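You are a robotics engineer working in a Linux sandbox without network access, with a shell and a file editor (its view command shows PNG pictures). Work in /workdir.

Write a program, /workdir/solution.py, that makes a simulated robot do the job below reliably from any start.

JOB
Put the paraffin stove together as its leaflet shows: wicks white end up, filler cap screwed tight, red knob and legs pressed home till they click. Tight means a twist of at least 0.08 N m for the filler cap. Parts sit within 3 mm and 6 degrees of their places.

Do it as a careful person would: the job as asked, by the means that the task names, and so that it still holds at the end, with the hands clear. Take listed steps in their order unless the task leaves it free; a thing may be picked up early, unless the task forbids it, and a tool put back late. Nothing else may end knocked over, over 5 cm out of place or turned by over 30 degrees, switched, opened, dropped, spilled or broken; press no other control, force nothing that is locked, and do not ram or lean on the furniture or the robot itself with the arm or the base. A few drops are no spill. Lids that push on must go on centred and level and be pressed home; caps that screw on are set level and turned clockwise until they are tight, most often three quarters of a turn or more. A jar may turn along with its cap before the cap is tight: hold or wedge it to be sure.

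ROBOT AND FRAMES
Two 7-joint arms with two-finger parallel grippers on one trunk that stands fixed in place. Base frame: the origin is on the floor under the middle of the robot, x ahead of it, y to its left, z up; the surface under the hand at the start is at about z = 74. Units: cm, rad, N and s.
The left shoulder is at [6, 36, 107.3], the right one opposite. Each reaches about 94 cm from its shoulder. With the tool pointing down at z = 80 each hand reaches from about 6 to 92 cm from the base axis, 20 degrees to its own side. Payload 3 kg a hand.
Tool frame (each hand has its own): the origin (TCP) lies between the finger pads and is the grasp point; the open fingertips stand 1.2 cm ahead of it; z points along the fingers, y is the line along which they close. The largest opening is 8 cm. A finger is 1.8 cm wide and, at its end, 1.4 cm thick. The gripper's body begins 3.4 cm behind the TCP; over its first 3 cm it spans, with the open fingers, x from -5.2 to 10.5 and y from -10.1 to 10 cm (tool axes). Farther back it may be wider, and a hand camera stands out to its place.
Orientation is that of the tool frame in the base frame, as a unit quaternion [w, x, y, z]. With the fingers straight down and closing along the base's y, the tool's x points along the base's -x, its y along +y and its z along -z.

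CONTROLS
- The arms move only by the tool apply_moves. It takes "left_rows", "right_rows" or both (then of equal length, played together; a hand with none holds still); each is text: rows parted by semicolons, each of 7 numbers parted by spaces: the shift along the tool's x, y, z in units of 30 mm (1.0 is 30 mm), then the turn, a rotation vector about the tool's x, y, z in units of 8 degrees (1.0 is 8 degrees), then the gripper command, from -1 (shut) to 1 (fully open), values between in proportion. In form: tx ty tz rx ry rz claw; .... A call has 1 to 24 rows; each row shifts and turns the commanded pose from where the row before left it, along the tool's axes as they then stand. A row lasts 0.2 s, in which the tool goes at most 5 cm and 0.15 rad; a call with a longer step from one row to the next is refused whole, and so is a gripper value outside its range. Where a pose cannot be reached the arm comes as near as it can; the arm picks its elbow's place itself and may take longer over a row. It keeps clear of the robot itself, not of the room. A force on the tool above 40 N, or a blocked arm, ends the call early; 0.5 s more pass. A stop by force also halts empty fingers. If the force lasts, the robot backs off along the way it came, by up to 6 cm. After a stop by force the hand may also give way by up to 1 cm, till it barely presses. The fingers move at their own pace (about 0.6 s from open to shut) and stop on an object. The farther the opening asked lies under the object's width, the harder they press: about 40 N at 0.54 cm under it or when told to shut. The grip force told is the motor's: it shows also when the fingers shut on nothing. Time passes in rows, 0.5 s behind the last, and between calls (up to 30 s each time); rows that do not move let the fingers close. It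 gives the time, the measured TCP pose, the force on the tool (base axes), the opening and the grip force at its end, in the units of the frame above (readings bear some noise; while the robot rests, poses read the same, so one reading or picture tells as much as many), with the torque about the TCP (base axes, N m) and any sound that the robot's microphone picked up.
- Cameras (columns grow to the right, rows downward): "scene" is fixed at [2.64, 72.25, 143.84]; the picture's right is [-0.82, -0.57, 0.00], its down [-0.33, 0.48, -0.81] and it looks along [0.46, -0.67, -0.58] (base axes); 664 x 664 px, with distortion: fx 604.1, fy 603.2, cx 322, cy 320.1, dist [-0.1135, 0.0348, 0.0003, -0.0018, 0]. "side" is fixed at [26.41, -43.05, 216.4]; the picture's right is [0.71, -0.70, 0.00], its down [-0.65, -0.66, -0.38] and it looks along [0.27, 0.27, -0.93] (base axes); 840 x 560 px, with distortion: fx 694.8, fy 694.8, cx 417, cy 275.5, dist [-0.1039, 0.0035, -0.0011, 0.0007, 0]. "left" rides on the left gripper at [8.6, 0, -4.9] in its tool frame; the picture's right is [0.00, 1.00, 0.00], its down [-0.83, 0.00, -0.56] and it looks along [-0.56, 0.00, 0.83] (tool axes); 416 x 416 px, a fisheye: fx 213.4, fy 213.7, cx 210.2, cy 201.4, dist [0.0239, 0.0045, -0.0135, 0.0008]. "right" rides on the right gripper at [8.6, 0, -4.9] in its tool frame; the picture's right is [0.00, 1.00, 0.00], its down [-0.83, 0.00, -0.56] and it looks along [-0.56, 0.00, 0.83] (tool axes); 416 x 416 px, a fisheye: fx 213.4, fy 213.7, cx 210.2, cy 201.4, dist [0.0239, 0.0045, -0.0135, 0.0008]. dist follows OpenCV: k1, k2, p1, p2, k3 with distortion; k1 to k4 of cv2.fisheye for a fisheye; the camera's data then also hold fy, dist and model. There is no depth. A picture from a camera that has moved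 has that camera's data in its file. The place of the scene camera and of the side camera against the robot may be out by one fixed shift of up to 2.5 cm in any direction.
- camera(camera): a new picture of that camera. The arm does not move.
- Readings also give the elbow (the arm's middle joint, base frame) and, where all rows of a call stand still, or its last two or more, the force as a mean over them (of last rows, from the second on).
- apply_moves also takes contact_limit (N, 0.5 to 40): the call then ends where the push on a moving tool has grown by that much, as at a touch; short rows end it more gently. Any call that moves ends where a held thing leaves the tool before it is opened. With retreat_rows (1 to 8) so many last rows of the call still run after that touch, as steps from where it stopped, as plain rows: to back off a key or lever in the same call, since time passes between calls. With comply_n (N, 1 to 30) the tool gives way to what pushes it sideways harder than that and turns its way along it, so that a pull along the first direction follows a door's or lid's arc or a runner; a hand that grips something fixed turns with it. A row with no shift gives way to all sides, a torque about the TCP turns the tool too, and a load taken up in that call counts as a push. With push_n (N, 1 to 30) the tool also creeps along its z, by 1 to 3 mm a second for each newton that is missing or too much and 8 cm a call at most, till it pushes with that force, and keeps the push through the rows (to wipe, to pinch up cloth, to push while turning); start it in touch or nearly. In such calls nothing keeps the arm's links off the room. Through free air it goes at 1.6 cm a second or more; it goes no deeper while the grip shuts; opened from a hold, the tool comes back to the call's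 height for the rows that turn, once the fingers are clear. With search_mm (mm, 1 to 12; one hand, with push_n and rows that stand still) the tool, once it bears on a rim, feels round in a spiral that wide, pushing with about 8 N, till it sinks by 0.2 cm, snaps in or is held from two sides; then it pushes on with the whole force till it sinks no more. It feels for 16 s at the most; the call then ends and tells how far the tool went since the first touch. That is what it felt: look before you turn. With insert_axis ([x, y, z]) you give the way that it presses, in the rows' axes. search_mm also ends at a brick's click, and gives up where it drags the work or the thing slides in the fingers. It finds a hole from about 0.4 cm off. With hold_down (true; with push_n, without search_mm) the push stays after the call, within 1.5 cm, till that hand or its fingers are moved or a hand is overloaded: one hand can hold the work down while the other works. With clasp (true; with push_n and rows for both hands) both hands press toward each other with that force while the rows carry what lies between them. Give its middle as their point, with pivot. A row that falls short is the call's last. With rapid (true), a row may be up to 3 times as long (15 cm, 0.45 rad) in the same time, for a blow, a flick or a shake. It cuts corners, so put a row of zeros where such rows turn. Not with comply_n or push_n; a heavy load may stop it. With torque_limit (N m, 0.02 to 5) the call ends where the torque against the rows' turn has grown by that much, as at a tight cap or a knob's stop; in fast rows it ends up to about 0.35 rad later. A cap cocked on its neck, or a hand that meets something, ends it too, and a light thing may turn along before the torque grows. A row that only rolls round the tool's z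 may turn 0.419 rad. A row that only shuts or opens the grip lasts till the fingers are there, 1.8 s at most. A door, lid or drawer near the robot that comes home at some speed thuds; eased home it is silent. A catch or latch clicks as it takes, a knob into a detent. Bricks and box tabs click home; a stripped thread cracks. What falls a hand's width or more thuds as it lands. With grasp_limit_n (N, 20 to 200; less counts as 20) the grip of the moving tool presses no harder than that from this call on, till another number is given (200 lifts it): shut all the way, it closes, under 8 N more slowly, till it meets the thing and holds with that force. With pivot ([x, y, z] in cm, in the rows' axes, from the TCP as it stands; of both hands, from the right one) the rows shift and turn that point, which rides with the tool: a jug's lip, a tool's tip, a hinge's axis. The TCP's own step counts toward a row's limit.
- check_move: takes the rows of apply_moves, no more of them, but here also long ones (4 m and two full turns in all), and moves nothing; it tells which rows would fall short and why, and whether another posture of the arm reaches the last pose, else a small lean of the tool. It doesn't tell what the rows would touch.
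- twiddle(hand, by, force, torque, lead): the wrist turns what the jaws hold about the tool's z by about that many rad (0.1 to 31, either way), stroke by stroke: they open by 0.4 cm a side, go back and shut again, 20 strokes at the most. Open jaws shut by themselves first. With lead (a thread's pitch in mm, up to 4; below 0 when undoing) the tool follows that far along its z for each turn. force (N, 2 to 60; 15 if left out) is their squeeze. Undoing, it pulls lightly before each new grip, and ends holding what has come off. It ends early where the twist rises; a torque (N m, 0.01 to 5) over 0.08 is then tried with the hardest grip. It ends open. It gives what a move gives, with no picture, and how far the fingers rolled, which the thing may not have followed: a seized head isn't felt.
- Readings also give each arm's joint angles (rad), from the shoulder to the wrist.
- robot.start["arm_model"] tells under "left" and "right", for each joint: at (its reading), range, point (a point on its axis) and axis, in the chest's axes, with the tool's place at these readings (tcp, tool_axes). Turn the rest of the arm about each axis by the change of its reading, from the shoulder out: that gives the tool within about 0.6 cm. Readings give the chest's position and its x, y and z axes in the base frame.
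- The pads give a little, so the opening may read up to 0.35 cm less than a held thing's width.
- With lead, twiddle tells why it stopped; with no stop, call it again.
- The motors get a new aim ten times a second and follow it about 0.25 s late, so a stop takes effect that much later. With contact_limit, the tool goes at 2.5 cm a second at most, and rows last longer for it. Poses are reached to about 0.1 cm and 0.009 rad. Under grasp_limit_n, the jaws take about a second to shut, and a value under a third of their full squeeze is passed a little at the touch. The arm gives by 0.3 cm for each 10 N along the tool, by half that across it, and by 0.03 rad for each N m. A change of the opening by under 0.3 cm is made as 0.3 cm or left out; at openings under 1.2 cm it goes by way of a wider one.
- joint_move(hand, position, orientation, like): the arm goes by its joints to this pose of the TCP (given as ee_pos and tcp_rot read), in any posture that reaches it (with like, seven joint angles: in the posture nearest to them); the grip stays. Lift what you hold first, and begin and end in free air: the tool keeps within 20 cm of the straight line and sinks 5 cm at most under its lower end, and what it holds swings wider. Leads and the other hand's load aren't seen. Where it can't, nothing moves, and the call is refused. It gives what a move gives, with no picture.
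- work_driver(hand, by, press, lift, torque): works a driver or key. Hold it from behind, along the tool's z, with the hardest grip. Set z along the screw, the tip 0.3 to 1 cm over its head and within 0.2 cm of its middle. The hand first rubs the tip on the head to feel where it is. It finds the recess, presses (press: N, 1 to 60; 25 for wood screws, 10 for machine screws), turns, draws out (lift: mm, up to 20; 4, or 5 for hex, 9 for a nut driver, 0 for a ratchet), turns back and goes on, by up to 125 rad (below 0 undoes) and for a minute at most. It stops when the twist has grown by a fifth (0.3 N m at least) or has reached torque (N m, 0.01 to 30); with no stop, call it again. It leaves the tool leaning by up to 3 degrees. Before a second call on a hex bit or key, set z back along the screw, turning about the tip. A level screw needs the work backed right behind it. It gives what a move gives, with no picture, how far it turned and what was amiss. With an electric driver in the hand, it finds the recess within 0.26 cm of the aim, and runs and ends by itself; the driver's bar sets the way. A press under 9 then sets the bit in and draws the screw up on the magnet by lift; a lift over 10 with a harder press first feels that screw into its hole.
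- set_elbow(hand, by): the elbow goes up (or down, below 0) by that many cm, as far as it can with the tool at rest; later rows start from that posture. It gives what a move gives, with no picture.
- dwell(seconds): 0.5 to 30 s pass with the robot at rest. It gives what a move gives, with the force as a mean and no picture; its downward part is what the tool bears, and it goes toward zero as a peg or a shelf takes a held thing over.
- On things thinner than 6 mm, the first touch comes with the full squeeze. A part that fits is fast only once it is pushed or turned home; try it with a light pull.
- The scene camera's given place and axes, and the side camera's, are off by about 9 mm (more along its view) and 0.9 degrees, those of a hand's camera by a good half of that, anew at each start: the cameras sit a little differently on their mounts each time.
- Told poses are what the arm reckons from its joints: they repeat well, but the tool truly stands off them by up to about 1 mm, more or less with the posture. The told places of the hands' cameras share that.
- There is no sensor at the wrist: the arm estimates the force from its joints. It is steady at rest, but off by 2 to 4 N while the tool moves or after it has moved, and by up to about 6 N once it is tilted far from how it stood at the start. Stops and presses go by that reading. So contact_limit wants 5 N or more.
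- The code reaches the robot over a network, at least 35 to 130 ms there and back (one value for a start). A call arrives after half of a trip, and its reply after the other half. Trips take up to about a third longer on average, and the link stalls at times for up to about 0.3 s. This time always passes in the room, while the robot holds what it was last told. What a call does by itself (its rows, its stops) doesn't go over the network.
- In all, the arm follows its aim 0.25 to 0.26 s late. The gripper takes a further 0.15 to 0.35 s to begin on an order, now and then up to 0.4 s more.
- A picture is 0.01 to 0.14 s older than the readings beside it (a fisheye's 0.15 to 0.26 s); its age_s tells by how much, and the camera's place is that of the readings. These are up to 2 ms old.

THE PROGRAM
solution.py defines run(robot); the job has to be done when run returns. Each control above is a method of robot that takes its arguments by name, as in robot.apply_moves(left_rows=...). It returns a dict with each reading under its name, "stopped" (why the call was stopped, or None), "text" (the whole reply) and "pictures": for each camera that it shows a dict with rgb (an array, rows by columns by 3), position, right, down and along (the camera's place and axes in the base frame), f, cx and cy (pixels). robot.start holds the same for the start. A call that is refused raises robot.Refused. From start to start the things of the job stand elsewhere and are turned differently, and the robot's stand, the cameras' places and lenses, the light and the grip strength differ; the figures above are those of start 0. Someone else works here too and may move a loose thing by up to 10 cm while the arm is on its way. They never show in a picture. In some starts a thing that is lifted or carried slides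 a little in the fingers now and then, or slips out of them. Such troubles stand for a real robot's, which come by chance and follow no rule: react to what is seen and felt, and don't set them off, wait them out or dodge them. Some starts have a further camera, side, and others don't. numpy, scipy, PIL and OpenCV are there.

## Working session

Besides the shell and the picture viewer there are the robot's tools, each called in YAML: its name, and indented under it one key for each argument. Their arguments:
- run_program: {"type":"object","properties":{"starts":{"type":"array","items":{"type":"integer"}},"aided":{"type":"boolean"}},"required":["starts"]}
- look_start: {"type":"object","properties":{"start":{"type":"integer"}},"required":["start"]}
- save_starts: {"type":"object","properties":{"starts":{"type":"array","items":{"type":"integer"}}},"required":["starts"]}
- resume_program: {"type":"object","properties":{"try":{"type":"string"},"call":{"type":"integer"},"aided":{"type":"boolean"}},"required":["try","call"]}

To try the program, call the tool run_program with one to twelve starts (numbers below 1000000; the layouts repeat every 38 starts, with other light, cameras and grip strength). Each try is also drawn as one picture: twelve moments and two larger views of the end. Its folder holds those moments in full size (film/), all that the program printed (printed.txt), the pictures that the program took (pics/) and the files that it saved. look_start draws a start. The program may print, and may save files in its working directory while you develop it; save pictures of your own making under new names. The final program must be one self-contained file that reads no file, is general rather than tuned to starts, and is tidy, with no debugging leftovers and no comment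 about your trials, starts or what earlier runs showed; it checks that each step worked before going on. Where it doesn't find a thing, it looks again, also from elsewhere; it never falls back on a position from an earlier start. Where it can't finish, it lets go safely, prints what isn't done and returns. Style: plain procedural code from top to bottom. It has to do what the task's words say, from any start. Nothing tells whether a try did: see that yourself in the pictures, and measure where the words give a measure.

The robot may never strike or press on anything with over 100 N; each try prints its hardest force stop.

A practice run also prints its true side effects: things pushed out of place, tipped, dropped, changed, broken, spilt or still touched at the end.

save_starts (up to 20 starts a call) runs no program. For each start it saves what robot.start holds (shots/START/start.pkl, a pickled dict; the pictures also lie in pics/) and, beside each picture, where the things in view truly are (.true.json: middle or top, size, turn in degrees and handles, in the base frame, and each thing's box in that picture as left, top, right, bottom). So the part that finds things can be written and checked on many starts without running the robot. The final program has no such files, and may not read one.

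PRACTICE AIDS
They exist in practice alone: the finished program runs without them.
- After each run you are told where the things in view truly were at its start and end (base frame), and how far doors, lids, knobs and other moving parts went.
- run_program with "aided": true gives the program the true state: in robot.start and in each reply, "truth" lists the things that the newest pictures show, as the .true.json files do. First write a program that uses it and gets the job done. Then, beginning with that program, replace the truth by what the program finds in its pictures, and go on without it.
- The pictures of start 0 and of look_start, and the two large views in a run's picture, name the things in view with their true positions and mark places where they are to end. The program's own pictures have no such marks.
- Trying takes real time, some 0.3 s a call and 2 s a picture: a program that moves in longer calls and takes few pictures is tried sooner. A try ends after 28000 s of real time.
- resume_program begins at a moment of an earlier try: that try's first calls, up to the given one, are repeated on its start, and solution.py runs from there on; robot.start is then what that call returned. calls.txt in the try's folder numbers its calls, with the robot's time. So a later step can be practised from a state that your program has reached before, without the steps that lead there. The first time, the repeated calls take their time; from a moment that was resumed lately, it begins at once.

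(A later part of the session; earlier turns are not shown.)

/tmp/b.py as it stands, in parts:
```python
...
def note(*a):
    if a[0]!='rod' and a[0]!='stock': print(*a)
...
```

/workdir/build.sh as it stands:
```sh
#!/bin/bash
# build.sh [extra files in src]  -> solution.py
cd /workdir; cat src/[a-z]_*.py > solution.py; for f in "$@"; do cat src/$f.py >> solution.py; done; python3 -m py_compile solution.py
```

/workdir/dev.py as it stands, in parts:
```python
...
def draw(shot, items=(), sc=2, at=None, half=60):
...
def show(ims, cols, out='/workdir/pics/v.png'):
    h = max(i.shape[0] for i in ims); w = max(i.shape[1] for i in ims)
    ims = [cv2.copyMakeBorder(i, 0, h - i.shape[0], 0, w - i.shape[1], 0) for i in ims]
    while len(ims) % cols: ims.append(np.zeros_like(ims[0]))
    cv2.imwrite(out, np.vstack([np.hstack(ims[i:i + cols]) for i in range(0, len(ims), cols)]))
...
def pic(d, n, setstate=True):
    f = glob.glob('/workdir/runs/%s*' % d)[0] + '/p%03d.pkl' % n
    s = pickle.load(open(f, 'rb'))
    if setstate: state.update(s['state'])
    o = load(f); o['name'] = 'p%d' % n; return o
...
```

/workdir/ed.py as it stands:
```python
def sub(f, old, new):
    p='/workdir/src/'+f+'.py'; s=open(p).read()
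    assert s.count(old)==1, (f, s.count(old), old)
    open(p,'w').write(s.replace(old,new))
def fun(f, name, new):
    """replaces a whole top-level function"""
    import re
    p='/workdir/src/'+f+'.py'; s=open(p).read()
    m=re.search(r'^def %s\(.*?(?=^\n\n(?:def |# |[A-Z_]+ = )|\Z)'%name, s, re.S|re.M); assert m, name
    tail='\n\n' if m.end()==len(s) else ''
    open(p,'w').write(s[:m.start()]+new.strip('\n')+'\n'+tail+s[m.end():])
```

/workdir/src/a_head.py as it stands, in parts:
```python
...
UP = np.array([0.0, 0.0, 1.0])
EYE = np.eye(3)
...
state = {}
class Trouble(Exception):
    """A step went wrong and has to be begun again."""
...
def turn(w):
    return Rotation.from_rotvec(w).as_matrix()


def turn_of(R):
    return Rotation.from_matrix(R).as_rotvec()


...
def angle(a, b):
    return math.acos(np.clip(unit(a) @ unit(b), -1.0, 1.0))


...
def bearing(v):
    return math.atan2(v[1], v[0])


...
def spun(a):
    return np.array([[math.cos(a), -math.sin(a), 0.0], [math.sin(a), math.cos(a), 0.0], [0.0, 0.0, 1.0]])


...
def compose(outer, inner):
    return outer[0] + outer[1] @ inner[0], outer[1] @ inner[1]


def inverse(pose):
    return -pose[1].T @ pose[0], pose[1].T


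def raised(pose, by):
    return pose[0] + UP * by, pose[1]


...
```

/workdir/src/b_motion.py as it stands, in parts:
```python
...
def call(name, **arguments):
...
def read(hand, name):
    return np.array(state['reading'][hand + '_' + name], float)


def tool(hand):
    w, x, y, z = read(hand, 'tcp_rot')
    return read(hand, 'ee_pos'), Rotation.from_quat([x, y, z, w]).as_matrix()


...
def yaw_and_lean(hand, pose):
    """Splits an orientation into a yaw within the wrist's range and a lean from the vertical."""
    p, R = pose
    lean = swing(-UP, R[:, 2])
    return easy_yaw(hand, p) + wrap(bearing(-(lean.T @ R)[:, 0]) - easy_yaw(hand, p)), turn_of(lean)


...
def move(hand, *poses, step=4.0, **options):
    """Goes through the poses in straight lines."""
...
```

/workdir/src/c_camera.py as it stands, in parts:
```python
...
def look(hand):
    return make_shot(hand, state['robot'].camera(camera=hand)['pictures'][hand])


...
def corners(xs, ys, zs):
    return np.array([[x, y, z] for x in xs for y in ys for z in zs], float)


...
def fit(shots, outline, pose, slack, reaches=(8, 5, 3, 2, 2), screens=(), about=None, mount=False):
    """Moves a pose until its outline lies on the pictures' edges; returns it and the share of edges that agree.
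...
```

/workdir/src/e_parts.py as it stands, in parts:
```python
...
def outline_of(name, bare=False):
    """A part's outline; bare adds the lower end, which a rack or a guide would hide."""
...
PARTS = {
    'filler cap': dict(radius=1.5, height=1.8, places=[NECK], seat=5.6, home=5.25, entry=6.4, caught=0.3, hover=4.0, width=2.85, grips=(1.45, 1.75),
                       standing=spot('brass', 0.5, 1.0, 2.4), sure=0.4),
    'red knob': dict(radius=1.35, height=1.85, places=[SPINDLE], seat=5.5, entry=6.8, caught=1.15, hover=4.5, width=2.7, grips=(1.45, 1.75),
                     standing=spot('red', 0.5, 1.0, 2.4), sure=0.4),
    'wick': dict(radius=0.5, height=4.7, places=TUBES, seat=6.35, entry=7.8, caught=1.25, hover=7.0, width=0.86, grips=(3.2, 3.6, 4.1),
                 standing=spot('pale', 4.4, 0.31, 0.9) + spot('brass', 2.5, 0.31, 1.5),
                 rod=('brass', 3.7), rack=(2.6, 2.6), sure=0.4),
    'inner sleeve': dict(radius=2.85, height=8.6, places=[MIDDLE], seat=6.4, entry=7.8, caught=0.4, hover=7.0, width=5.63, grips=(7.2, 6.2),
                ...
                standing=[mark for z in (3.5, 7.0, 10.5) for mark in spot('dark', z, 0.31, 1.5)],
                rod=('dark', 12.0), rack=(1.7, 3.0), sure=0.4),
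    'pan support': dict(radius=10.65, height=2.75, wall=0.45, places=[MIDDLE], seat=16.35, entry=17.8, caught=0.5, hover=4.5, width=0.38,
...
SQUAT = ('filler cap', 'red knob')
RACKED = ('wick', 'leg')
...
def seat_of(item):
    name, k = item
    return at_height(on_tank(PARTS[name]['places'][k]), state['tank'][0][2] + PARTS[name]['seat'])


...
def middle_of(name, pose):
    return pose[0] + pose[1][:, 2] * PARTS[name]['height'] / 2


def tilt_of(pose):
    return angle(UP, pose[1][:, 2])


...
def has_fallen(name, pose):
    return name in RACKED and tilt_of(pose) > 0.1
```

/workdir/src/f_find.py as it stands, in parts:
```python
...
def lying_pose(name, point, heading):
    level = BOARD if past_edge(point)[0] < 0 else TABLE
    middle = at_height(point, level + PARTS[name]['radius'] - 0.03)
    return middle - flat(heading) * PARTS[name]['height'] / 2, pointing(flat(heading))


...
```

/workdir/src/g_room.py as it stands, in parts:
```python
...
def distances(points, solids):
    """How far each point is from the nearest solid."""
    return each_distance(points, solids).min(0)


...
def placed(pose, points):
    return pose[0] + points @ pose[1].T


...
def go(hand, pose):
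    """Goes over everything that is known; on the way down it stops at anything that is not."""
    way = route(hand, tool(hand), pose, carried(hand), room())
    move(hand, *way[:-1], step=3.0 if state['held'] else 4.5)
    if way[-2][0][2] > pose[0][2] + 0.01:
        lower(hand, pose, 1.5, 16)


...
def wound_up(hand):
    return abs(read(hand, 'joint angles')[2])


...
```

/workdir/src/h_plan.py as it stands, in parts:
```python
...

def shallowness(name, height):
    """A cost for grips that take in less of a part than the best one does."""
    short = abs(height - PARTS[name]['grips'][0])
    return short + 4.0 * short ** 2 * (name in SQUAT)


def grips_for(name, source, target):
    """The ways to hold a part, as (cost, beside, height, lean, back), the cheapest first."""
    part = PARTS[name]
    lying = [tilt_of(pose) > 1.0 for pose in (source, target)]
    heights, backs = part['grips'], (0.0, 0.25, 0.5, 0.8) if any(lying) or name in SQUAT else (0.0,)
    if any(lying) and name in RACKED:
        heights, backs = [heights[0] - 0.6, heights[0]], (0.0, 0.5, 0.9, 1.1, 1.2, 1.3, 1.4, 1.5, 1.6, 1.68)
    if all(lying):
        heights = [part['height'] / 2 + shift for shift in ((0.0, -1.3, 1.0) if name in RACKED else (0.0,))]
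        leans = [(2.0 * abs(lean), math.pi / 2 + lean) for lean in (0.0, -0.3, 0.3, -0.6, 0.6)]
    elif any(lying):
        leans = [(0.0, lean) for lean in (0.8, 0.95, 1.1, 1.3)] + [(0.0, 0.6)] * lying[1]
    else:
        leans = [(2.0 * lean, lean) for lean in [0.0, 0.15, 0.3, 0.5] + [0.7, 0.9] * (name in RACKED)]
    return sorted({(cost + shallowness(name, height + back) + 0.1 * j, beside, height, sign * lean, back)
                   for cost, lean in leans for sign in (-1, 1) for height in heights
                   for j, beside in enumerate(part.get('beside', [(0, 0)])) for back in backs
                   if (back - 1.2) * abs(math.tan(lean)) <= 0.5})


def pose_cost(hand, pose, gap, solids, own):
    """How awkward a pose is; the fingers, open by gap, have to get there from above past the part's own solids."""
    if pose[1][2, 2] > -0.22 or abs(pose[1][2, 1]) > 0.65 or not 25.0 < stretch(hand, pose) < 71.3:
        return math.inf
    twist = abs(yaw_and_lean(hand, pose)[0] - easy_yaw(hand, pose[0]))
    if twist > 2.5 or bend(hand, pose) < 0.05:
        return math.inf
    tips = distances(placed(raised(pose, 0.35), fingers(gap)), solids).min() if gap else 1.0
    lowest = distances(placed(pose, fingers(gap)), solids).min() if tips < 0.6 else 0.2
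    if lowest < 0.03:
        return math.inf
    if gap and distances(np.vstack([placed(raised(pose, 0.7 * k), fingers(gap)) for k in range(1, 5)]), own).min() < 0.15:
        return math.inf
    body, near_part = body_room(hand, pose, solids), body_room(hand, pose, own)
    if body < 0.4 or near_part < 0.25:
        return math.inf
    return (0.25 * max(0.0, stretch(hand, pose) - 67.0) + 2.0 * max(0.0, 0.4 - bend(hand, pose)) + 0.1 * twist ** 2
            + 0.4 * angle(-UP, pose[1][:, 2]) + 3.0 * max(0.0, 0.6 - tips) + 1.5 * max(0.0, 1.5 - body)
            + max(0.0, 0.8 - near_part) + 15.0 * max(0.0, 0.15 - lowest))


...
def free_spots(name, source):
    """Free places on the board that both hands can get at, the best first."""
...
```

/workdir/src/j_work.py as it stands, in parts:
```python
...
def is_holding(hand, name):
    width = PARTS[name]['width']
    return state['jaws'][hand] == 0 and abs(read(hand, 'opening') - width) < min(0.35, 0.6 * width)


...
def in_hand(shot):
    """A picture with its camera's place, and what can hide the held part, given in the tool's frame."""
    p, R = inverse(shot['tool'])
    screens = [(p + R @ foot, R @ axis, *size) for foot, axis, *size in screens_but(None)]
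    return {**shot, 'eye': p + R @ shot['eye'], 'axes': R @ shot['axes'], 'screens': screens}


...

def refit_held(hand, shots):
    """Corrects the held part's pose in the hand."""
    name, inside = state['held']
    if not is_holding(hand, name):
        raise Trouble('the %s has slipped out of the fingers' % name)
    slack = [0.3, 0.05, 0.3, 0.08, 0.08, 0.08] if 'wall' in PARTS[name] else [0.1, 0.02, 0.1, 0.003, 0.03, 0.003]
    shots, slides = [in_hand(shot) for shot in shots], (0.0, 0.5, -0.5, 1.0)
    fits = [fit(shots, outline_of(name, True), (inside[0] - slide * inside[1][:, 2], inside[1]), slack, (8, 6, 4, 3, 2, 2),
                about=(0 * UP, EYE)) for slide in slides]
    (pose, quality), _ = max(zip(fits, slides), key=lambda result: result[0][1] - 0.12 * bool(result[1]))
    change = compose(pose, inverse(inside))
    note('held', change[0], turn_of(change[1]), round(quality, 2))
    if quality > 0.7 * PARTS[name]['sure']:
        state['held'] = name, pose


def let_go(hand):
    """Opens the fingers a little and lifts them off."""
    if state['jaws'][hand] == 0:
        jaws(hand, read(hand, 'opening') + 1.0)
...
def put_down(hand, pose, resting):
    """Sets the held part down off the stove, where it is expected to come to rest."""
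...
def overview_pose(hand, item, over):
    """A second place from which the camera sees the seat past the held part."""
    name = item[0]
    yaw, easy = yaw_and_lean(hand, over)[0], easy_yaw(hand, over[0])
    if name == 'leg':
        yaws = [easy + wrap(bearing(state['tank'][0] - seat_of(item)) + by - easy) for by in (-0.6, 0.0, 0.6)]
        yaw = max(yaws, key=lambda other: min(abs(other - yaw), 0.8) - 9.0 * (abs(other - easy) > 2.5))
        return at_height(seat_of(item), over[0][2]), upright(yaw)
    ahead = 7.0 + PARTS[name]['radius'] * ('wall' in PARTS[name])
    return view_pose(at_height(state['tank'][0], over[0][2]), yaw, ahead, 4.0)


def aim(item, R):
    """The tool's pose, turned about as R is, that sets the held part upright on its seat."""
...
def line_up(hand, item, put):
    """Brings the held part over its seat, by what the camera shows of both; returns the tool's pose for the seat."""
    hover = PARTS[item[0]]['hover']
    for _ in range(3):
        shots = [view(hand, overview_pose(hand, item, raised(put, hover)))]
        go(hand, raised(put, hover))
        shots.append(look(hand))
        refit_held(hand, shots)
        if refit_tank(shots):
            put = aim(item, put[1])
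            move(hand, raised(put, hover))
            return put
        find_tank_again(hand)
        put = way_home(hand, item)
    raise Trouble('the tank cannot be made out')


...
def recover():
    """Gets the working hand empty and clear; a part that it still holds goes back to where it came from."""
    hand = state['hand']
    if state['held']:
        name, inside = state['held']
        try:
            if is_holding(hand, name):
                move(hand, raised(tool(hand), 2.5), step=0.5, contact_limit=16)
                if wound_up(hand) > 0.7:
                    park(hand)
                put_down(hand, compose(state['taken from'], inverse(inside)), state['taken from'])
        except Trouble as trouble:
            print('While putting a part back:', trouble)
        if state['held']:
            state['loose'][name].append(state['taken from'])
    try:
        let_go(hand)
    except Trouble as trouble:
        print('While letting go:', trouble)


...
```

run_program:
  starts: [3,22]
  aided: true

```text
start 3: the program ran to its end; ended at 3022 s after 1334 calls; force stops 0; side effects: st leg1 on the floor; picture: runs/030_start3/film.png
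truly, at the start (base frame, cm): stove tank middle [61.5, -0.5, 79.1], turned -86.0 degrees; wick middle [53.8, -18.6, 77.5], turned -86.0 degrees; wick middle [54.2, -22.6, 77.5], turned -86.0 degrees; wick middle [54.5, -26.6, 77.5], turned -86.0 degrees; wick middle [54.8, -30.6, 77.5], turned -86.0 degrees; wick middle [58.8, -18.3, 77.5], turned -86.0 degrees; wick middle [59.1, -22.2, 77.5], turned -86.0 degrees; wick middle [59.4, -26.2, 77.5], turned -86.0 degrees; heat shield middle [71.8, -38.7, 80.0], turned 4.0 degrees; wick middle [59.8, -30.2, 77.5], turned -86.0 degrees; inner flame sleeve middle [53.0, -39.0, 79.5], turned -15.0 degrees; outer flame sleeve middle [76.3, -17.9, 79.3], turned -86.0 degrees; pan support middle [75.7, 32.3, 76.6], turned -97.0 degrees; stove leg middle [50.4, 32.2, 81.5], turned -86.0 degrees; stove leg middle [50.8, 26.8, 81.5], turned -86.0 degrees; filler cap middle [49.7, 21.8, 76.1], turned 65.0 degrees
truly, at the end (base frame, cm): stove tank middle [61.5, -0.5, 79.1], turned -86.0 degrees; wick middle [57.8, 0.7, 83.9], turned 129.0 degrees; wick middle [63.3, -3.9, 83.9], turned -154.0 degrees; wick middle [65.0, 1.3, 83.9], turned -58.0 degrees; wick middle [59.7, 3.0, 83.9], turned -74.0 degrees; wick middle [60.3, -4.2, 83.9], turned -81.0 degrees; wick middle [58.0, -2.3, 83.9], turned 107.0 degrees; wick middle [65.2, -1.7, 83.9], turned -93.0 degrees; heat shield middle [61.4, -0.5, 86.3], turned 29.0 degrees; wick middle [62.7, 3.2, 83.9], turned 9.0 degrees; inner flame sleeve middle [61.6, -0.5, 85.9], turned 20.0 degrees; outer flame sleeve middle [61.5, -0.5, 85.7], turned -68.0 degrees; pan support middle [55.0, 29.0, 77.9], turned 7.0 degrees; stove leg middle [31.8, 51.9, 0.6], turned -90.0 degrees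; stove leg middle [66.7, -8.1, 86.7], turned -90.0 degrees; filler cap middle [49.7, 21.8, 76.1], turned 65.0 degrees
Trying again: stopped in row 7 (left hand): the force on the tool changed by as much as was asked; the commanded pose now lies on the row's line, as far along as the tool got
While putting a part back: it found no way there; nothing moved
Trying again: no leg was found
Trying again: no leg was found
Trying again: no leg was found
Trying again: no leg was found
Stopped: too many tries have failed
Not done: filler cap, red knob, leg, pan support

start 22: the program ran to its end; ended at 1570 s after 667 calls; force stops 0; side effects: none; picture: runs/030_start22/film.png
truly, at the start (base frame, cm): stove tank middle [62.1, 14.8, 79.1], turned 175.0 degrees; wick middle [41.3, -5.1, 77.5], turned -94.0 degrees; wick middle [41.0, -9.1, 77.5], turned -94.0 degrees; wick middle [40.7, -13.1, 77.5], turned -94.0 degrees; wick middle [40.5, -17.1, 77.5], turned -94.0 degrees; wick middle [46.3, -5.4, 77.5], turned -94.0 degrees; wick middle [46.0, -9.4, 77.5], turned -94.0 degrees; wick middle [45.7, -13.4, 77.5], turned -94.0 degrees; heat shield middle [66.3, -30.2, 79.6], turned 9.0 degrees; wick middle [45.4, -17.4, 77.5], turned -94.0 degrees; inner flame sleeve middle [42.5, -30.5, 79.5], turned -110.0 degrees; outer flame sleeve middle [58.7, -7.1, 79.3], turned 135.0 degrees; pan support middle [68.8, 45.9, 76.6], turned -105.0 degrees; stove leg middle [45.4, 45.7, 81.5], turned -94.0 degrees; stove leg middle [45.1, 40.3, 81.5], turned -94.0 degrees; filler cap middle [38.9, 9.2, 76.1], turned -91.0 degrees
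truly, at the end (base frame, cm): stove tank middle [62.1, 14.8, 79.1], turned 175.0 degrees; wick middle [63.9, 18.2, 83.9], turned -50.0 degrees; wick middle [58.3, 13.6, 83.9], turned -115.0 degrees; wick middle [63.2, 11.0, 83.9], turned -34.0 degrees; wick middle [65.8, 15.9, 83.9], turned -61.0 degrees; wick middle [47.2, -8.1, 76.9], turned -165.0 degrees; wick middle [46.2, -11.2, 76.9], turned -164.0 degrees; wick middle [60.2, 11.3, 83.9], turned -55.0 degrees; heat shield middle [66.3, -30.2, 79.6], turned 9.0 degrees; wick middle [65.5, 13.0, 83.9], turned -94.0 degrees; inner flame sleeve middle [42.5, -30.5, 79.5], turned -110.0 degrees; outer flame sleeve middle [58.7, -7.1, 79.3], turned 135.0 degrees; pan support middle [68.8, 45.9, 76.6], turned -105.0 degrees; stove leg middle [58.3, 40.4, 75.8], turned 11.0 degrees; stove leg middle [45.1, 40.3, 81.5], turned -99.0 degrees; filler cap middle [38.9, 9.2, 76.1], turned -91.0 degrees
Trying again: there is no way to take the wick
Trying again: there is no way to take the wick
Trying again: there is no way to take the wick
Trying again: there is no way to take the wick
Trying again: there is no way to take the wick
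Trying again: there is no way to take the wick
Trying again: there is no way to take the wick
Trying again: there is no way to take the wick
Stopped: too many tries have failed
Not done: filler cap, red knob, wick, inner sleeve, outer sleeve, heat shield, leg, pan support
```

```bash
cd /workdir; python3 sm.py 030 22 | cut -c1-200; grep -n "PLAN ('leg\|TROUBLE" runs/030_start3/log.txt | head -5 | cut -c1-220
```

```text
== 030_start3 done 13
  623 p69 rest: PLAN ('rest', array([53.76, 13.03, 75.67])) right cost 6.04 src [47.43 -9.57 75.65] tilt 1.54 grip [-1.2 0. 2.35] lean 1.57 yaws 0.53 2.62 stretch 43.1 63.5
  716 p73 wick: PLAN ('wick', 5) right cost 6.79 src [53.54 12.83 75.65] tilt 1.54 grip [1.06 0. 3.49] lean 1.30 yaws -0.52 2.52 stretch 58.7 53.5
  749 p76 wick: held [ 0.41 0. -0.26] [ 0. -0.02 0. ] 0.57
  755 p76 wick: spy over [([57.9, 0.6, 85.4], 1)] thought [57.75 0.69 85.77] [([61.5, -0.5, 79.1], -86.0)]
  809 p81 rest: PLAN ('rest', array([59.68, 25.79, 75.67])) left cost 6.03 src [ 59.72 -18.11 77.52] tilt 1.99 grip [1.24 0. 0.2 ] lean 2.17 yaws -3.11 1.05 stretch 68.7 52.1
  898 p85 wick: PLAN ('wick', 6) left cost 2.68 src [ 59.74 -22.21 76.79] tilt 1.54 grip [1.25 0. 3.24] lean 1.10 yaws 0.12 -2.54 stretch 65.3 53.6
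  935 p88 wick: spy over [([57.8, -2.3, 85.8], 4)] thought [57.95 -2.25 85.84] [([61.5, -0.5, 79.1], -86.0)]
  945 p88 wick: search {'search_mm': 4} [-0.01 0.05 0.05] the left tool went since the first touch: [-0.04, 0.09, -1.4]
  976 p93 rest: PLAN ('rest', array([74.71, 11.03, 75.67])) left cost 4.90 src [59.84 25.39 75.7 ] tilt 1.58 grip [1.24 0. 1.97] lean 1.87 yaws 0.96 -2.09 stretch 48.8 64.6
  1050 p97 wick: PLAN ('wick', 7) left cost 6.49 src [74.66 11.07 75.66] tilt 1.57 grip [-1.22 0. 3.47] lean 0.95 yaws 1.02 0.95 stretch 70.0 62.2
  1413 p139 rest: PLAN ('rest', array([55.75, 17.23, 75.77])) left cost 7.30 src [63.92 34.2 75.78] tilt 1.57 grip [-1.2 0. 5. ] lean 1.57 yaws -1.37 0.52 stretch 51.4 46.4
  1434 p140 rest: pick leg [63.95 33.84 75.78] shift [ 0.04 -0.36 0. ] 0.73
  1508 p146 leg: PLAN ('leg', 2) left cost 2.38 src [60.69 11.62 75.78] tilt 1.57 grip [ 1.25 0. 10.05] lean 1.30 yaws -2.50 -2.54 stretch 60.9 49.3
  1554 p148 leg: TROUBLE (('leg', 2),) stopped in row 7 (left hand): the force on the tool changed by as much as was asked; the commanded pose now lies on the row's line, as far along as 
  1896 p211 leg: TROUBLE (('leg', 2),) no leg was found
  2270 p281 leg: TROUBLE (('leg', 2),) no leg was found
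  2637 p351 leg: TROUBLE (('leg', 2),) no leg was found
  3007 p421 leg: TROUBLE (('leg', 2),) no leg was found
== 030_start22 done 6
  134 p23 rest: PLAN ('rest', array([45.06, 4.49, 76.52])) right cost 8.32 src [45.03 7.85 77.04] tilt 3.14 grip [-0.45 0. 2.11] lean 0.60 yaws -0.54 2.62 stretch 50.5 47.7
  218 p28 rest: end -1 0.0 0.049 0.48
  218 p28 rest: end -1 1.85 0.197 0.0
  228 p29 rest: end 1 0.0 0.093 0.0
  228 p29 rest: end 1 1.85 0.147 0.38
  239 p29 rest: PLAN ('rest', array([44.94, 4.03, 76.52])) right cost 5.19 src [44.72 4.83 76.53] tilt 1.57 grip [0.41 0. 0.64] lean 2.17 yaws 2.61 3.17 stretch 47.9 47.4
  564 p52 rest: end -1 0.0 0.042 0.48
  564 p52 rest: end -1 1.85 0.119 0.0
  575 p53 rest: end 1 0.0 0.135 0.0
  575 p53 rest: end 1 1.85 0.214 0.48
  683 p64 wick: held [0.18 0. 0.11] [-0. 0.07 0. ] 0.71
  861 p84 wick: TROUBLE (('wick', 5),) there is no way to take the wick
  945 p97 wick: TROUBLE (('wick', 5),) there is no way to take the wick
  1032 p110 wick: TROUBLE (('wick', 5),) there is no way to take the wick
  1128 p123 wick: PLAN ('wick', 5) left cost 2.60 src [41.34 -5.88 76.85] tilt 1.58 grip [-1.22 0. 3.47] lean 0.95 yaws -2.31 -1.67 stretch 51.4 51.7
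  1216 p131 wick: TROUBLE (('wick', 6),) there is no way to take the wick
  1300 p144 wick: TROUBLE (('wick', 6),) there is no way to take the wick
  1385 p157 wick: TROUBLE (('wick', 6),) there is no way to take the wick
  1471 p170 wick: TROUBLE (('wick', 6),) there is no way to take the wick
  1558 p183 wick: TROUBLE (('wick', 6),) there is no way to take the wick
216:1284 p126 PLAN ('leg', 0) left cost 0.51 src [50.78 26.69 75.2 ] tilt 0.00 grip [ 0.   0.  10.3] lean 0.00 yaws -1.02 -1.15 stretch 37.0 66.3
228:1337 p131 PLAN ('leg', 1) left cost 0.53 src [49.96 37.74 75.2 ] tilt 0.00 grip [ 0.   0.  10.3] lean 0.00 yaws -0.76 -1.86 stretch 35.2 57.4
262:1508 p146 PLAN ('leg', 2) left cost 2.38 src [60.69 11.62 75.78] tilt 1.57 grip [ 1.25  0.   10.05] lean 1.30 yaws -2.50 -2.54 stretch 60.9 49.3
265:1554 p148 TROUBLE (('leg', 2),) stopped in row 7 (left hand): the force on the tool changed by as much as was asked; the commanded pose now lies on the row's line, as far along as the tool got 
353:1896 p211 TROUBLE (('leg', 2),) no leg was found 
```

```bash
cd /workdir; sed -n '252,268p' runs/030_start3/log.txt | cut -c1-260; awk '$1>=1508 && $1<=1580' runs/030_start3/joints.txt | cut -d' ' -f1,3-13,21 | tail -32; python3 - <<'EOF'
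exec(open('/workdir/dev.py').read())
show([draw(pic('030_start3',n),sc=1) for n in (146,147,148,149)],4)
EOF
```

```text
1490 p143 rod leg [47.6  30.36 81.71] 35 [0.35, 0.29, 0.23]
1490 p143 stock leg [70.8, 18.91, 75.74] t1.54 q0.46 s1.48; [50.94, 38.33, 75.79] t0.48 q0.34 s1.48;
1508 p146 rod leg [65.74 15.39 75.74] 90 [0.59, 0.59, 0.87, 0.68, 0.68, 0.53]
1508 p146 rod leg [62.86 22.84 76.43] 90 [0.21, 0.18, 0.2, 0.16, 0.19, 0.2]
1508 p146 rod leg [61.09 18.38 76.69] 79 [0.24, 0.24, 0.23, 0.2, 0.2, 0.19]
1508 p146 rod leg [62.2  18.45 77.83] 85 [0.21, 0.17, 0.25, 0.17, 0.19, 0.14]
1508 p146 rod leg [53.38 35.09 80.8 ] 61 [0.51, 0.46, 0.51]
1508 p146 rod leg [52.69 24.79 81.3 ] 38 [0.27, 0.33, 0.32]
1508 p146 rod leg [47.97 29.4  81.26] 44 [0.36, 0.36, 0.29]
1508 p146 stock leg [60.69, 11.62, 75.78] t1.57 q0.75 s1.07; [50.43, 33.01, 76.72] t0.77 q0.24 s1.07;
1508 p146 PLAN ('leg', 2) left cost 2.38 src [60.69 11.62 75.78] tilt 1.57 grip [ 1.25  0.   10.05] lean 1.30 yaws -2.50 -2.54 stretch 60.9 49.3
1526 p147 pick leg [60.66 11.66 75.78] shift [-0.03  0.03 -0.  ] 0.83
1533 p147 grip 1.01
1554 p148 TROUBLE (('leg', 2),) stopped in row 7 (left hand): the force on the tool changed by as much as was asked; the commanded pose now lies on the row's line, as far along as the tool got 
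1576 p148 untwist [ 0.15 -0.97 -0.6   2.72 -0.5   1.33 -0.08] [ 31.96  52.01 108.07] None
1615 p158 tank [61.42 -0.56 75.25] shift [-0.03 -0.15  0.04] -0.0031 0.65
1615 p158 stock filler cap [49.71, 21.59, 75.2] t0.00 q0.50 s0.66;
1508 apply_moves 1.306 0.956 -1.196 1.803 0.993 1.131 0.319 66.470 15.850 90.090 
1513 apply_moves 1.306 0.956 -1.196 1.803 0.993 1.131 0.319 66.470 15.850 90.090 
1518 apply_moves 0.838 0.700 -0.756 1.599 0.672 1.271 -2.368 68.510 17.430 93.040 
1520 apply_moves 0.778 0.693 -0.695 1.576 0.646 1.285 -2.608 68.760 17.630 92.980 
1526 apply_moves 0.717 0.899 -0.597 1.571 0.768 1.108 -2.693 68.780 17.650 79.810 
1528 apply_moves 0.714 0.897 -0.592 1.573 0.770 1.110 -2.704 68.660 17.650 79.760 
1529 apply_moves 0.702 0.930 -0.574 1.560 0.778 1.084 -2.702 68.740 17.670 77.970 
1531 apply_moves 0.709 0.953 -0.583 1.552 0.801 1.080 -2.712 68.740 17.660 77.050 
1533 apply_moves 0.709 0.953 -0.583 1.552 0.801 1.080 -2.712 68.740 17.650 77.060 
1535 apply_moves 0.719 0.895 -0.599 1.573 0.763 1.112 -2.700 68.680 17.690 79.990 
1540 apply_moves 1.773 0.565 -1.225 1.969 0.625 1.056 -0.258 52.280 -1.090 98.550 
1541 apply_moves 1.772 0.567 -1.225 1.969 0.625 1.056 -0.258 52.280 -1.100 98.540 
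1547 apply_moves 2.199 0.925 -1.424 2.129 -0.407 0.768 -1.154 51.360 -1.810 103.450 
1549 apply_moves 2.201 0.972 -1.410 2.126 -0.497 0.791 -1.236 51.260 -1.870 103.430 
1551 apply_moves 2.176 1.012 -1.368 2.126 -0.480 0.777 -1.208 51.230 -1.890 100.940 
1552 apply_moves 2.185 0.998 -1.384 2.126 -0.487 0.782 -1.220 51.250 -1.850 101.870 
1554 apply_moves 2.175 1.011 -1.365 2.124 -0.490 0.780 -1.199 51.250 -1.870 100.920 
1556 apply_moves 2.203 0.970 -1.408 2.131 -0.511 0.785 -1.232 51.230 -1.780 103.300 
1562 apply_moves 2.248 1.232 -2.456 2.885 0.677 1.197 -1.203 35.340 41.990 107.110 
1564 apply_moves 1.871 0.986 -2.532 2.726 0.510 1.344 -1.028 31.790 51.890 107.900 
1566 apply_moves 1.871 0.986 -2.532 2.726 0.510 1.344 -1.028 31.790 51.890 107.900 
1568 apply_moves 1.840 0.998 -2.587 2.609 0.459 1.470 -1.026 31.830 51.900 112.920 
1571 apply_moves 1.866 0.986 -2.531 2.724 0.517 1.340 -1.031 31.910 52.000 107.950 
1576 joint_move 0.155 -0.974 -0.600 2.721 -0.499 1.335 -0.084 31.960 52.010 108.070 
1579 apply_moves -0.133 0.094 0.417 2.143 0.049 1.203 0.262 52.640 -21.290 98.790 
```

View /workdir/pics/v.png

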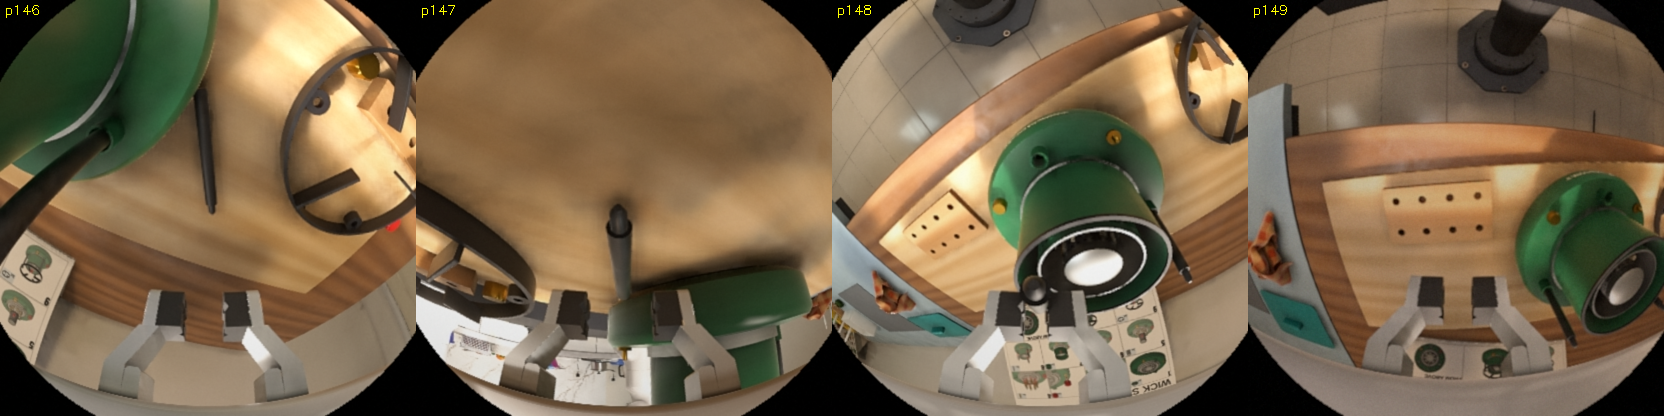

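```bash
cd /workdir; grep -v " rod " runs/030_start3/log.txt | awk '$1>=1395 && $1<=1492' | cut -c1-200; awk '$1>=1413 && $1<=1465' runs/030_start3/joints.txt | cut -d' ' -f1,11-13,21 | tr '\n' ';'; python3 - <<'EOF'
exec(open('/workdir/dev.py').read())
for n in (137,139,140,141,142,143):
    s=pic('030_start3',n); print(n,[(t['name'],t['centre'],t['yaw']) for t in s['truth'] if 'pan' in t['name'] or 'leg' in t['name']], [p[0].round(1) for p in state['loose']['pan support']])
show([draw(pic('030_start3',n),sc=1) for n in (138,139,140,141)],4)
EOF
```

```text
1413 p139 stock leg [63.92, 34.2, 75.78] t1.57 q0.71 s0.67; [77.89, 38.81, 74.49] t1.01 q0.24 s0.96;
1413 p139 PLAN ('rest', array([55.75, 17.23, 75.77])) left cost 7.30 src [63.92 34.2  75.78] tilt 1.57 grip [-1.2  0.   5. ] lean 1.57 yaws -1.37 0.52 stretch 51.4 46.4
1434 p140 pick leg [63.95 33.84 75.78] shift [ 0.04 -0.36  0.  ] 0.73
1445 p140 grip 1.47
1461 p140 down [0.04 0.11 0.69]
1490 p143 stock leg [70.8, 18.91, 75.74] t1.54 q0.46 s1.48; [50.94, 38.33, 75.79] t0.48 q0.34 s1.48;
1413 65.840 28.620 82.790 ;1424 65.830 28.600 82.800 ;1428 64.920 29.330 90.080 ;1434 64.890 29.390 79.520 ;1435 64.920 29.270 79.520 ;1437 64.880 29.280 78.070 ;1438 64.890 29.330 76.980 ;1445 64.880 29.370 77.080 ;1447 64.800 29.240 79.830 ;1452 59.880 19.920 91.490 ;1458 59.950 19.950 80.060 ;1460 60.010 20.000 77.940 ;1461 60.010 20.020 77.640 ;1463 60.030 19.930 77.650 ;137 [('pan support', [75.7, 32.3, 76.6], -97.0), ('stove leg', [65.1, 28.0, 75.8], -168.0), ('stove leg', [66.7, -8.1, 86.7], -90.0)] [array([75.8, 32.2, 75.2])]
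139 [('pan support', [75.7, 32.3, 76.6], -97.0), ('stove leg', [65.1, 28.0, 75.8], -168.0), ('stove leg', [66.7, -8.1, 86.7], -90.0)] [array([75.8, 32.2, 75.2])]
140 [('pan support', [75.7, 32.3, 76.6], -97.0), ('stove leg', [65.1, 28.0, 75.8], -168.0), ('stove leg', [66.7, -8.1, 86.7], -90.0)] [array([75.8, 32.2, 75.2])]
141 [('pan support', [55.0, 29.0, 77.9], 7.0), ('stove leg', [65.7, 15.4, 75.8], 127.0), ('stove leg', [66.7, -8.1, 86.7], -90.0)] [array([75.8, 32.2, 75.2])]
142 [('pan support', [55.0, 29.0, 77.9], 7.0), ('stove leg', [65.7, 15.4, 75.8], 127.0), ('stove leg', [66.7, -8.1, 86.7], -90.0)] [array([75.8, 32.2, 75.2])]
143 [('pan support', [55.0, 29.0, 77.9], 7.0), ('stove leg', [65.7, 15.4, 75.8], 127.0), ('stove leg', [66.7, -8.1, 86.7], -90.0)] [array([75.8, 32.2, 75.2])]
```

View /workdir/pics/v.png

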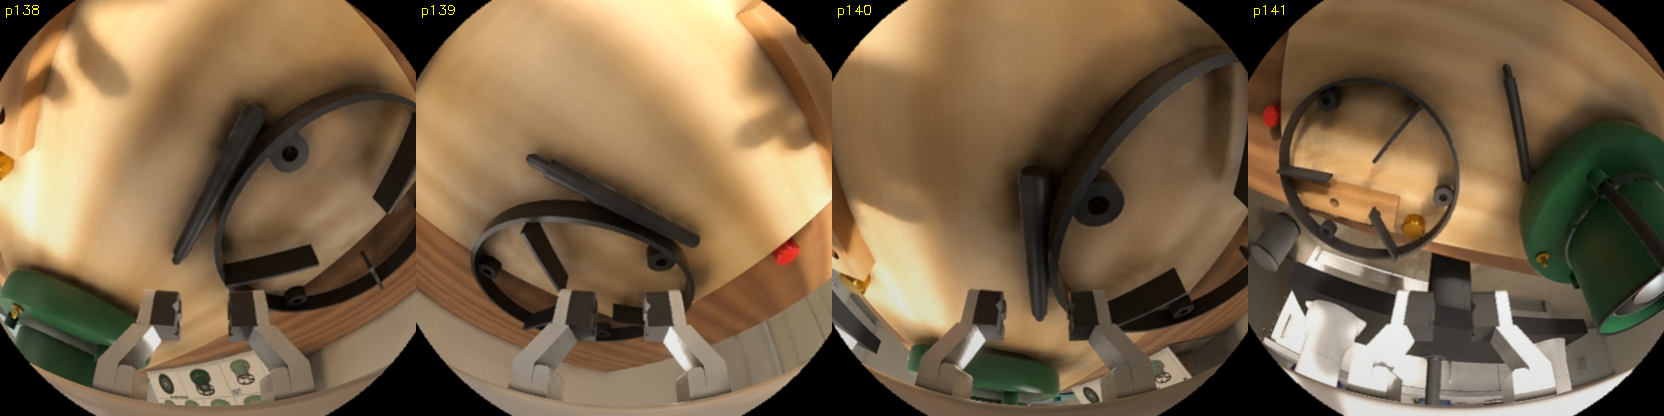

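```bash
cd /workdir; python3 - <<'EOF'
exec(open('/workdir/dev.py').read())
import re,collections
s=pic('030_start3',148); name,inside=state['held']; pose=compose(s['tool'],inside)
print(middle_of(name,pose),math.degrees(tilt_of(pose)),[(t['centre'],t['tilt']) for t in s['truth'] if 'leg' in t['name']], s['tool'][0], seat_of(('leg',2)))
G=collections.defaultdict(list)
for f in glob.glob('runs/0[23]*/log.txt'):
    for l in open(f):
        m=re.search(r'p\d+ pick ([a-z ]+) \[',l)
        if m: cur=m.group(1)
        m=re.search(r'p\d+ grip ([\d.]+)',l)
        if m: G[cur].append(float(m.group(1)))
for k,v in G.items(): v=sorted(v); print(k,len(v),v[:4],v[len(v)//2],v[-4:])
show([draw(s,[(outline_of('leg',True),pose)],sc=5,at=s['tool'][0],half=60)],1)
EOF
```

```text
[55.109 -2.74  96.321] 74.32239825402795 [([54.9, -2.6, 95.8], 66), ([66.7, -8.1, 86.7], 0)] [52.28 -1.1  98.54] [52.271 -1.136 80.407]
filler cap 46 [2.81, 2.83, 2.83, 2.83] 2.86 [2.89, 2.89, 2.91, 2.91]
red knob 38 [2.62, 2.64, 2.64, 2.65] 2.67 [2.71, 2.71, 2.71, 2.71]
wick 206 [0.69, 0.83, 0.84, 0.84] 0.89 [0.92, 0.92, 0.92, 0.92]
inner sleeve 19 [5.56, 5.56, 5.58, 5.59] 5.62 [5.64, 5.65, 5.65, 5.67]
outer sleeve 19 [0.25, 0.25, 0.27, 0.27] 0.28 [0.3, 0.3, 0.31, 0.31]
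heat shield 19 [0.24, 0.24, 0.24, 0.25] 0.29 [0.31, 0.31, 0.32, 0.32]
leg 68 [1.01, 1.09, 1.09, 1.09] 1.12 [1.16, 1.16, 1.16, 1.47]
pan support 17 [0.38, 0.38, 0.38, 0.38] 0.39 [0.4, 0.4, 0.4, 0.4]
```

View /workdir/pics/v.png

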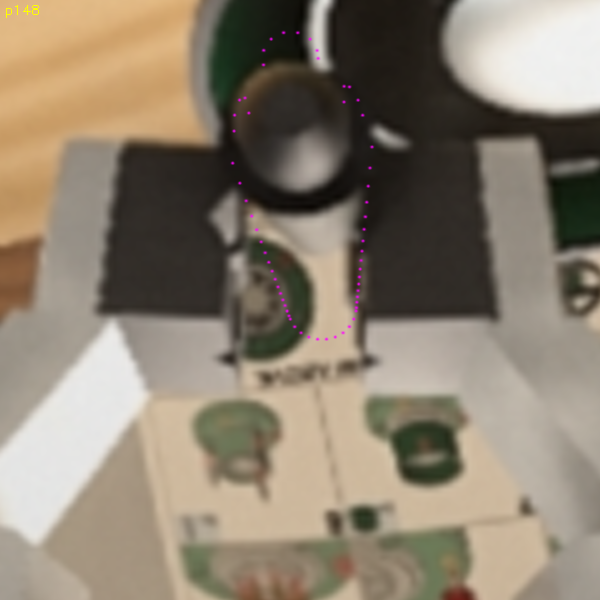

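```bash
cd /workdir; cat > /tmp/e.py <<'EOF'
exec(open('/workdir/ed.py').read())
sub('j_work', "    return state['jaws'][hand] == 0 and abs(read(hand, 'opening') - width) < min(0.35, 0.6 * width)",
 "    return state['jaws'][hand] == 0 and -min(0.35, 0.6 * width) < read(hand, 'opening') - width < 0.18")
fun('h_plan', 'shallowness', '''
def shallowness(name, height, lying):
    """A cost for grips that take in less of a part than the best one does, or in which a lying leg would sag."""
    short = abs(height - (7.0 if lying and name == 'leg' else PARTS[name]['grips'][0]))
    return short + 4.0 * short ** 2 * (name in SQUAT)
''')
sub('h_plan', "heights, backs = [heights[0] - 0.6, heights[0]], (", "heights, backs = part['lying grips'], (")
sub('h_plan', "shallowness(name, height + back) + 0.1 * j", "shallowness(name, height + back, any(lying)) + 0.1 * j")
sub('e_parts', "rod=('brass', 3.7), rack=(2.6, 2.6), sure=0.4),", "rod=('brass', 3.7), rack=(2.2, 2.2), level_grips=(2.6, 3.2), sure=0.4),")
sub('e_parts', "rod=('dark', 12.0), rack=(1.7, 3.0), sure=0.4),", "rod=('dark', 12.0), rack=(1.7, 3.0), level_grips=(6.3, 7.5, 9.0), sure=0.4),")
sub('h_plan', "part['lying grips']", "part['level_grips']")
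sub('h_plan', """    if lowest < 0.03:
        return math.inf
""", """    if lowest < 0.03 or gap and distances(placed(pose, corners((-0.8, 0.8), np.linspace(-gap, gap, 9) / 2, (0.9,))), solids).min() < 0.03:
        return math.inf
""")
fun('j_work', 'refit_held', '''
def refit_held(hand, shots):
    """Corrects the held part's pose in the hand: it may have slid along its axis and, if it lay, have sagged."""
    name, inside = state['held']
    if not is_holding(hand, name):
        raise Trouble('the %s has slipped out of the fingers' % name)
    slack = [0.3, 0.05, 0.3, 0.08, 0.08, 0.08] if 'wall' in PARTS[name] else [0.1, 0.02, 0.1, 0.003, 0.03, 0.003]
    guesses = [(inside[0] - slide * inside[1][:, 2], inside[1]) for slide in (0.0, 0.5, -0.5, 1.0)]
    tips = UP * (name in RACKED and tilt_of(state['taken from']) > 1.0)
    for sag in (-0.24, -0.16, -0.08, 0.08, 0.16, 0.24) if tips.any() else ():
        guesses.append(compose((tips, turn([0.0, sag, 0.0])), (inside[0] - tips, inside[1])))
    shots = [in_hand(shot) for shot in shots]
    fits = [fit(shots, outline_of(name, True), guess, slack, (8, 6, 4, 3, 2, 2), about=(tips, EYE)) for guess in guesses]
    pose, quality = max(fits, key=lambda result: result[1] + 0.12 * (result is fits[0]))
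    change = compose(pose, inverse(inside))
    note('held', change[0], turn_of(change[1]), round(quality, 2))
    if quality > 0.7 * PARTS[name]['sure']:
        state['held'] = name, pose
''')
sub('j_work', """    if name == 'leg':
        yaws =""", """    if name == 'leg' and angle(-UP, over[1][:, 2]) > 0.6:
        return raised(over, 8.0)
    if name == 'leg':
        yaws =""")
sub('j_work', """        go(hand, raised(put, hover))
        shots.append(look(hand))
""", """        if has_fallen(item[0], state['taken from']):
            refit_held(hand, shots)
            put = aim(item, put[1])
        go(hand, raised(put, hover))
        shots.append(look(hand))
""")
fun('j_work', 'recover', '''
def put_back(hand, attempt):
    """Sets the held part down where it came from or, failing that, on a free place as it rested there."""
    name, inside = state['held']
    resting = state['taken from']
    move(hand, raised(tool(hand), 2.5), step=0.5, contact_limit=16)
    if attempt:
        spot = free_spots(name, resting)[attempt - 1]
        turned = spun(yaw_and_lean(hand, tool(hand))[0] - yaw_and_lean(hand, compose(resting, inverse(inside)))[0])
        resting = lying_pose(name, spot, bearing(turned @ resting[1][:, 2])) if tilt_of(resting) > 1.0 else (spot, turned)
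    put_down(hand, compose(resting, inverse(inside)), resting)


def recover():
    """Gets the working hand empty and clear."""
    hand = state['hand']
    for attempt in range(4):
        if state['held'] and is_holding(hand, state['held'][0]):
            try_to(put_back, hand, attempt)
    if state['held']:
        state['loose'][state['held'][0]].append(state['taken from'])
    try_to(let_go, hand)


def try_to(step, *arguments):
    try:
        step(*arguments)
    except Trouble as trouble:
        print('Passing over:', trouble)
''')
sub('g_room', """    if wound_up(hand) > 0.7:
        call('joint_move', hand=hand,""", """    if wound_up(hand) > 0.7:
        call('joint_move', hand=hand,""")
EOF
python3 /tmp/e.py; grep -n "def free_spots" -A8 src/h_plan.py | head -3; python3 /tmp/b.py | cut -c1-250
```

```text
149:def free_spots(name, source):
150-    """Free places on the board that both hands can get at, the best first."""
151-    part = PARTS[name]
[64.91  -0.281 75.2  ] [-0.  0.  1.]
wick [ 51.92 -10.42  75.77] 87 0 1
rest 1 10
PLAN ('rest', array([58.185, 25.724, 75.67 ])) left cost 5.10 src [ 49.7 -11.1  75.6] tilt 1.52 grip [-1.2  0.   0.7] lean 1.87 yaws 0.29 -2.09 stretch 54.2 47.4
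wick [ 61.47 -18.16  76.65] 116 0 0
rest 1 13
PLAN ('rest', array([55.835, 21.654, 75.67 ])) left cost 5.82 src [ 59.4 -18.3  77.7] tilt 2.03 grip [1.2 0.  0.2] lean 2.17 yaws -3.16 -2.09 stretch 68.9 43.5
wick [ 58.02 -22.26  77.92] 34 153 1
PLAN ('wick', 5) left cost 1.23 src [ 59.3 -22.2  76. ] tilt 0.59 grip [0.  0.  3.2] lean 0.00 yaws -2.74 -1.49 stretch 64.3 53.8
[64.91  -0.281 75.2  ] [-0.  0.  1.]
wick [ 61.42 -18.23  76.71] 117 0 0
rest 1 10
PLAN ('rest', array([59.503, 16.532, 75.67 ])) right cost 8.57 src [ 59.3 -18.4  77.8] tilt 2.04 grip [-1.2  0.   1.1] lean 1.57 yaws 0.02 2.62 stretch 58.4 70.2
leg [63.22 26.59 75.79] 90 97 1
PLAN ('leg', 0) left cost 3.76 src [62.5 32.9 75.8] tilt 1.57 grip [-1.2  0.   8.1] lean 1.10 yaws -1.46 0.78 stretch 54.2 66.1
[55.011 11.471 75.2  ] [-0.  0.  1.]
wick [ 45.05 -12.5   76.9 ] 89 52 1
PLAN ('wick', 6) left cost 3.62 src [ 46.6 -10.7  76.8] tilt 1.55 grip [-1.2  0.   3.5] lean 0.95 yaws -2.27 -1.67 stretch 58.2 48.8
wick [46.9  -7.62 76.85] 89 0 1
rest 1 5
PLAN ('rest', array([41.721, 27.774, 75.67 ])) right cost 4.99 src [46.1 -5.4 76.8] tilt 1.55 grip [1.2 0.  0.2] lean 2.17 yaws 1.90 3.14 stretch 48.1 61.4
leg [58.1  39.78 75.77] 90 33 1
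PLAN ('leg', 0) left cost 6.15 src [57.4 46.  75.8] tilt 1.58 grip [-1.2  0.   9.6] lean 1.10 yaws -1.46 0.78 stretch 46.8 43.3
```

```bash
cd /workdir; ./build.sh dbg; cp -r src /tmp/src_c6
```

```text
(no output)
```

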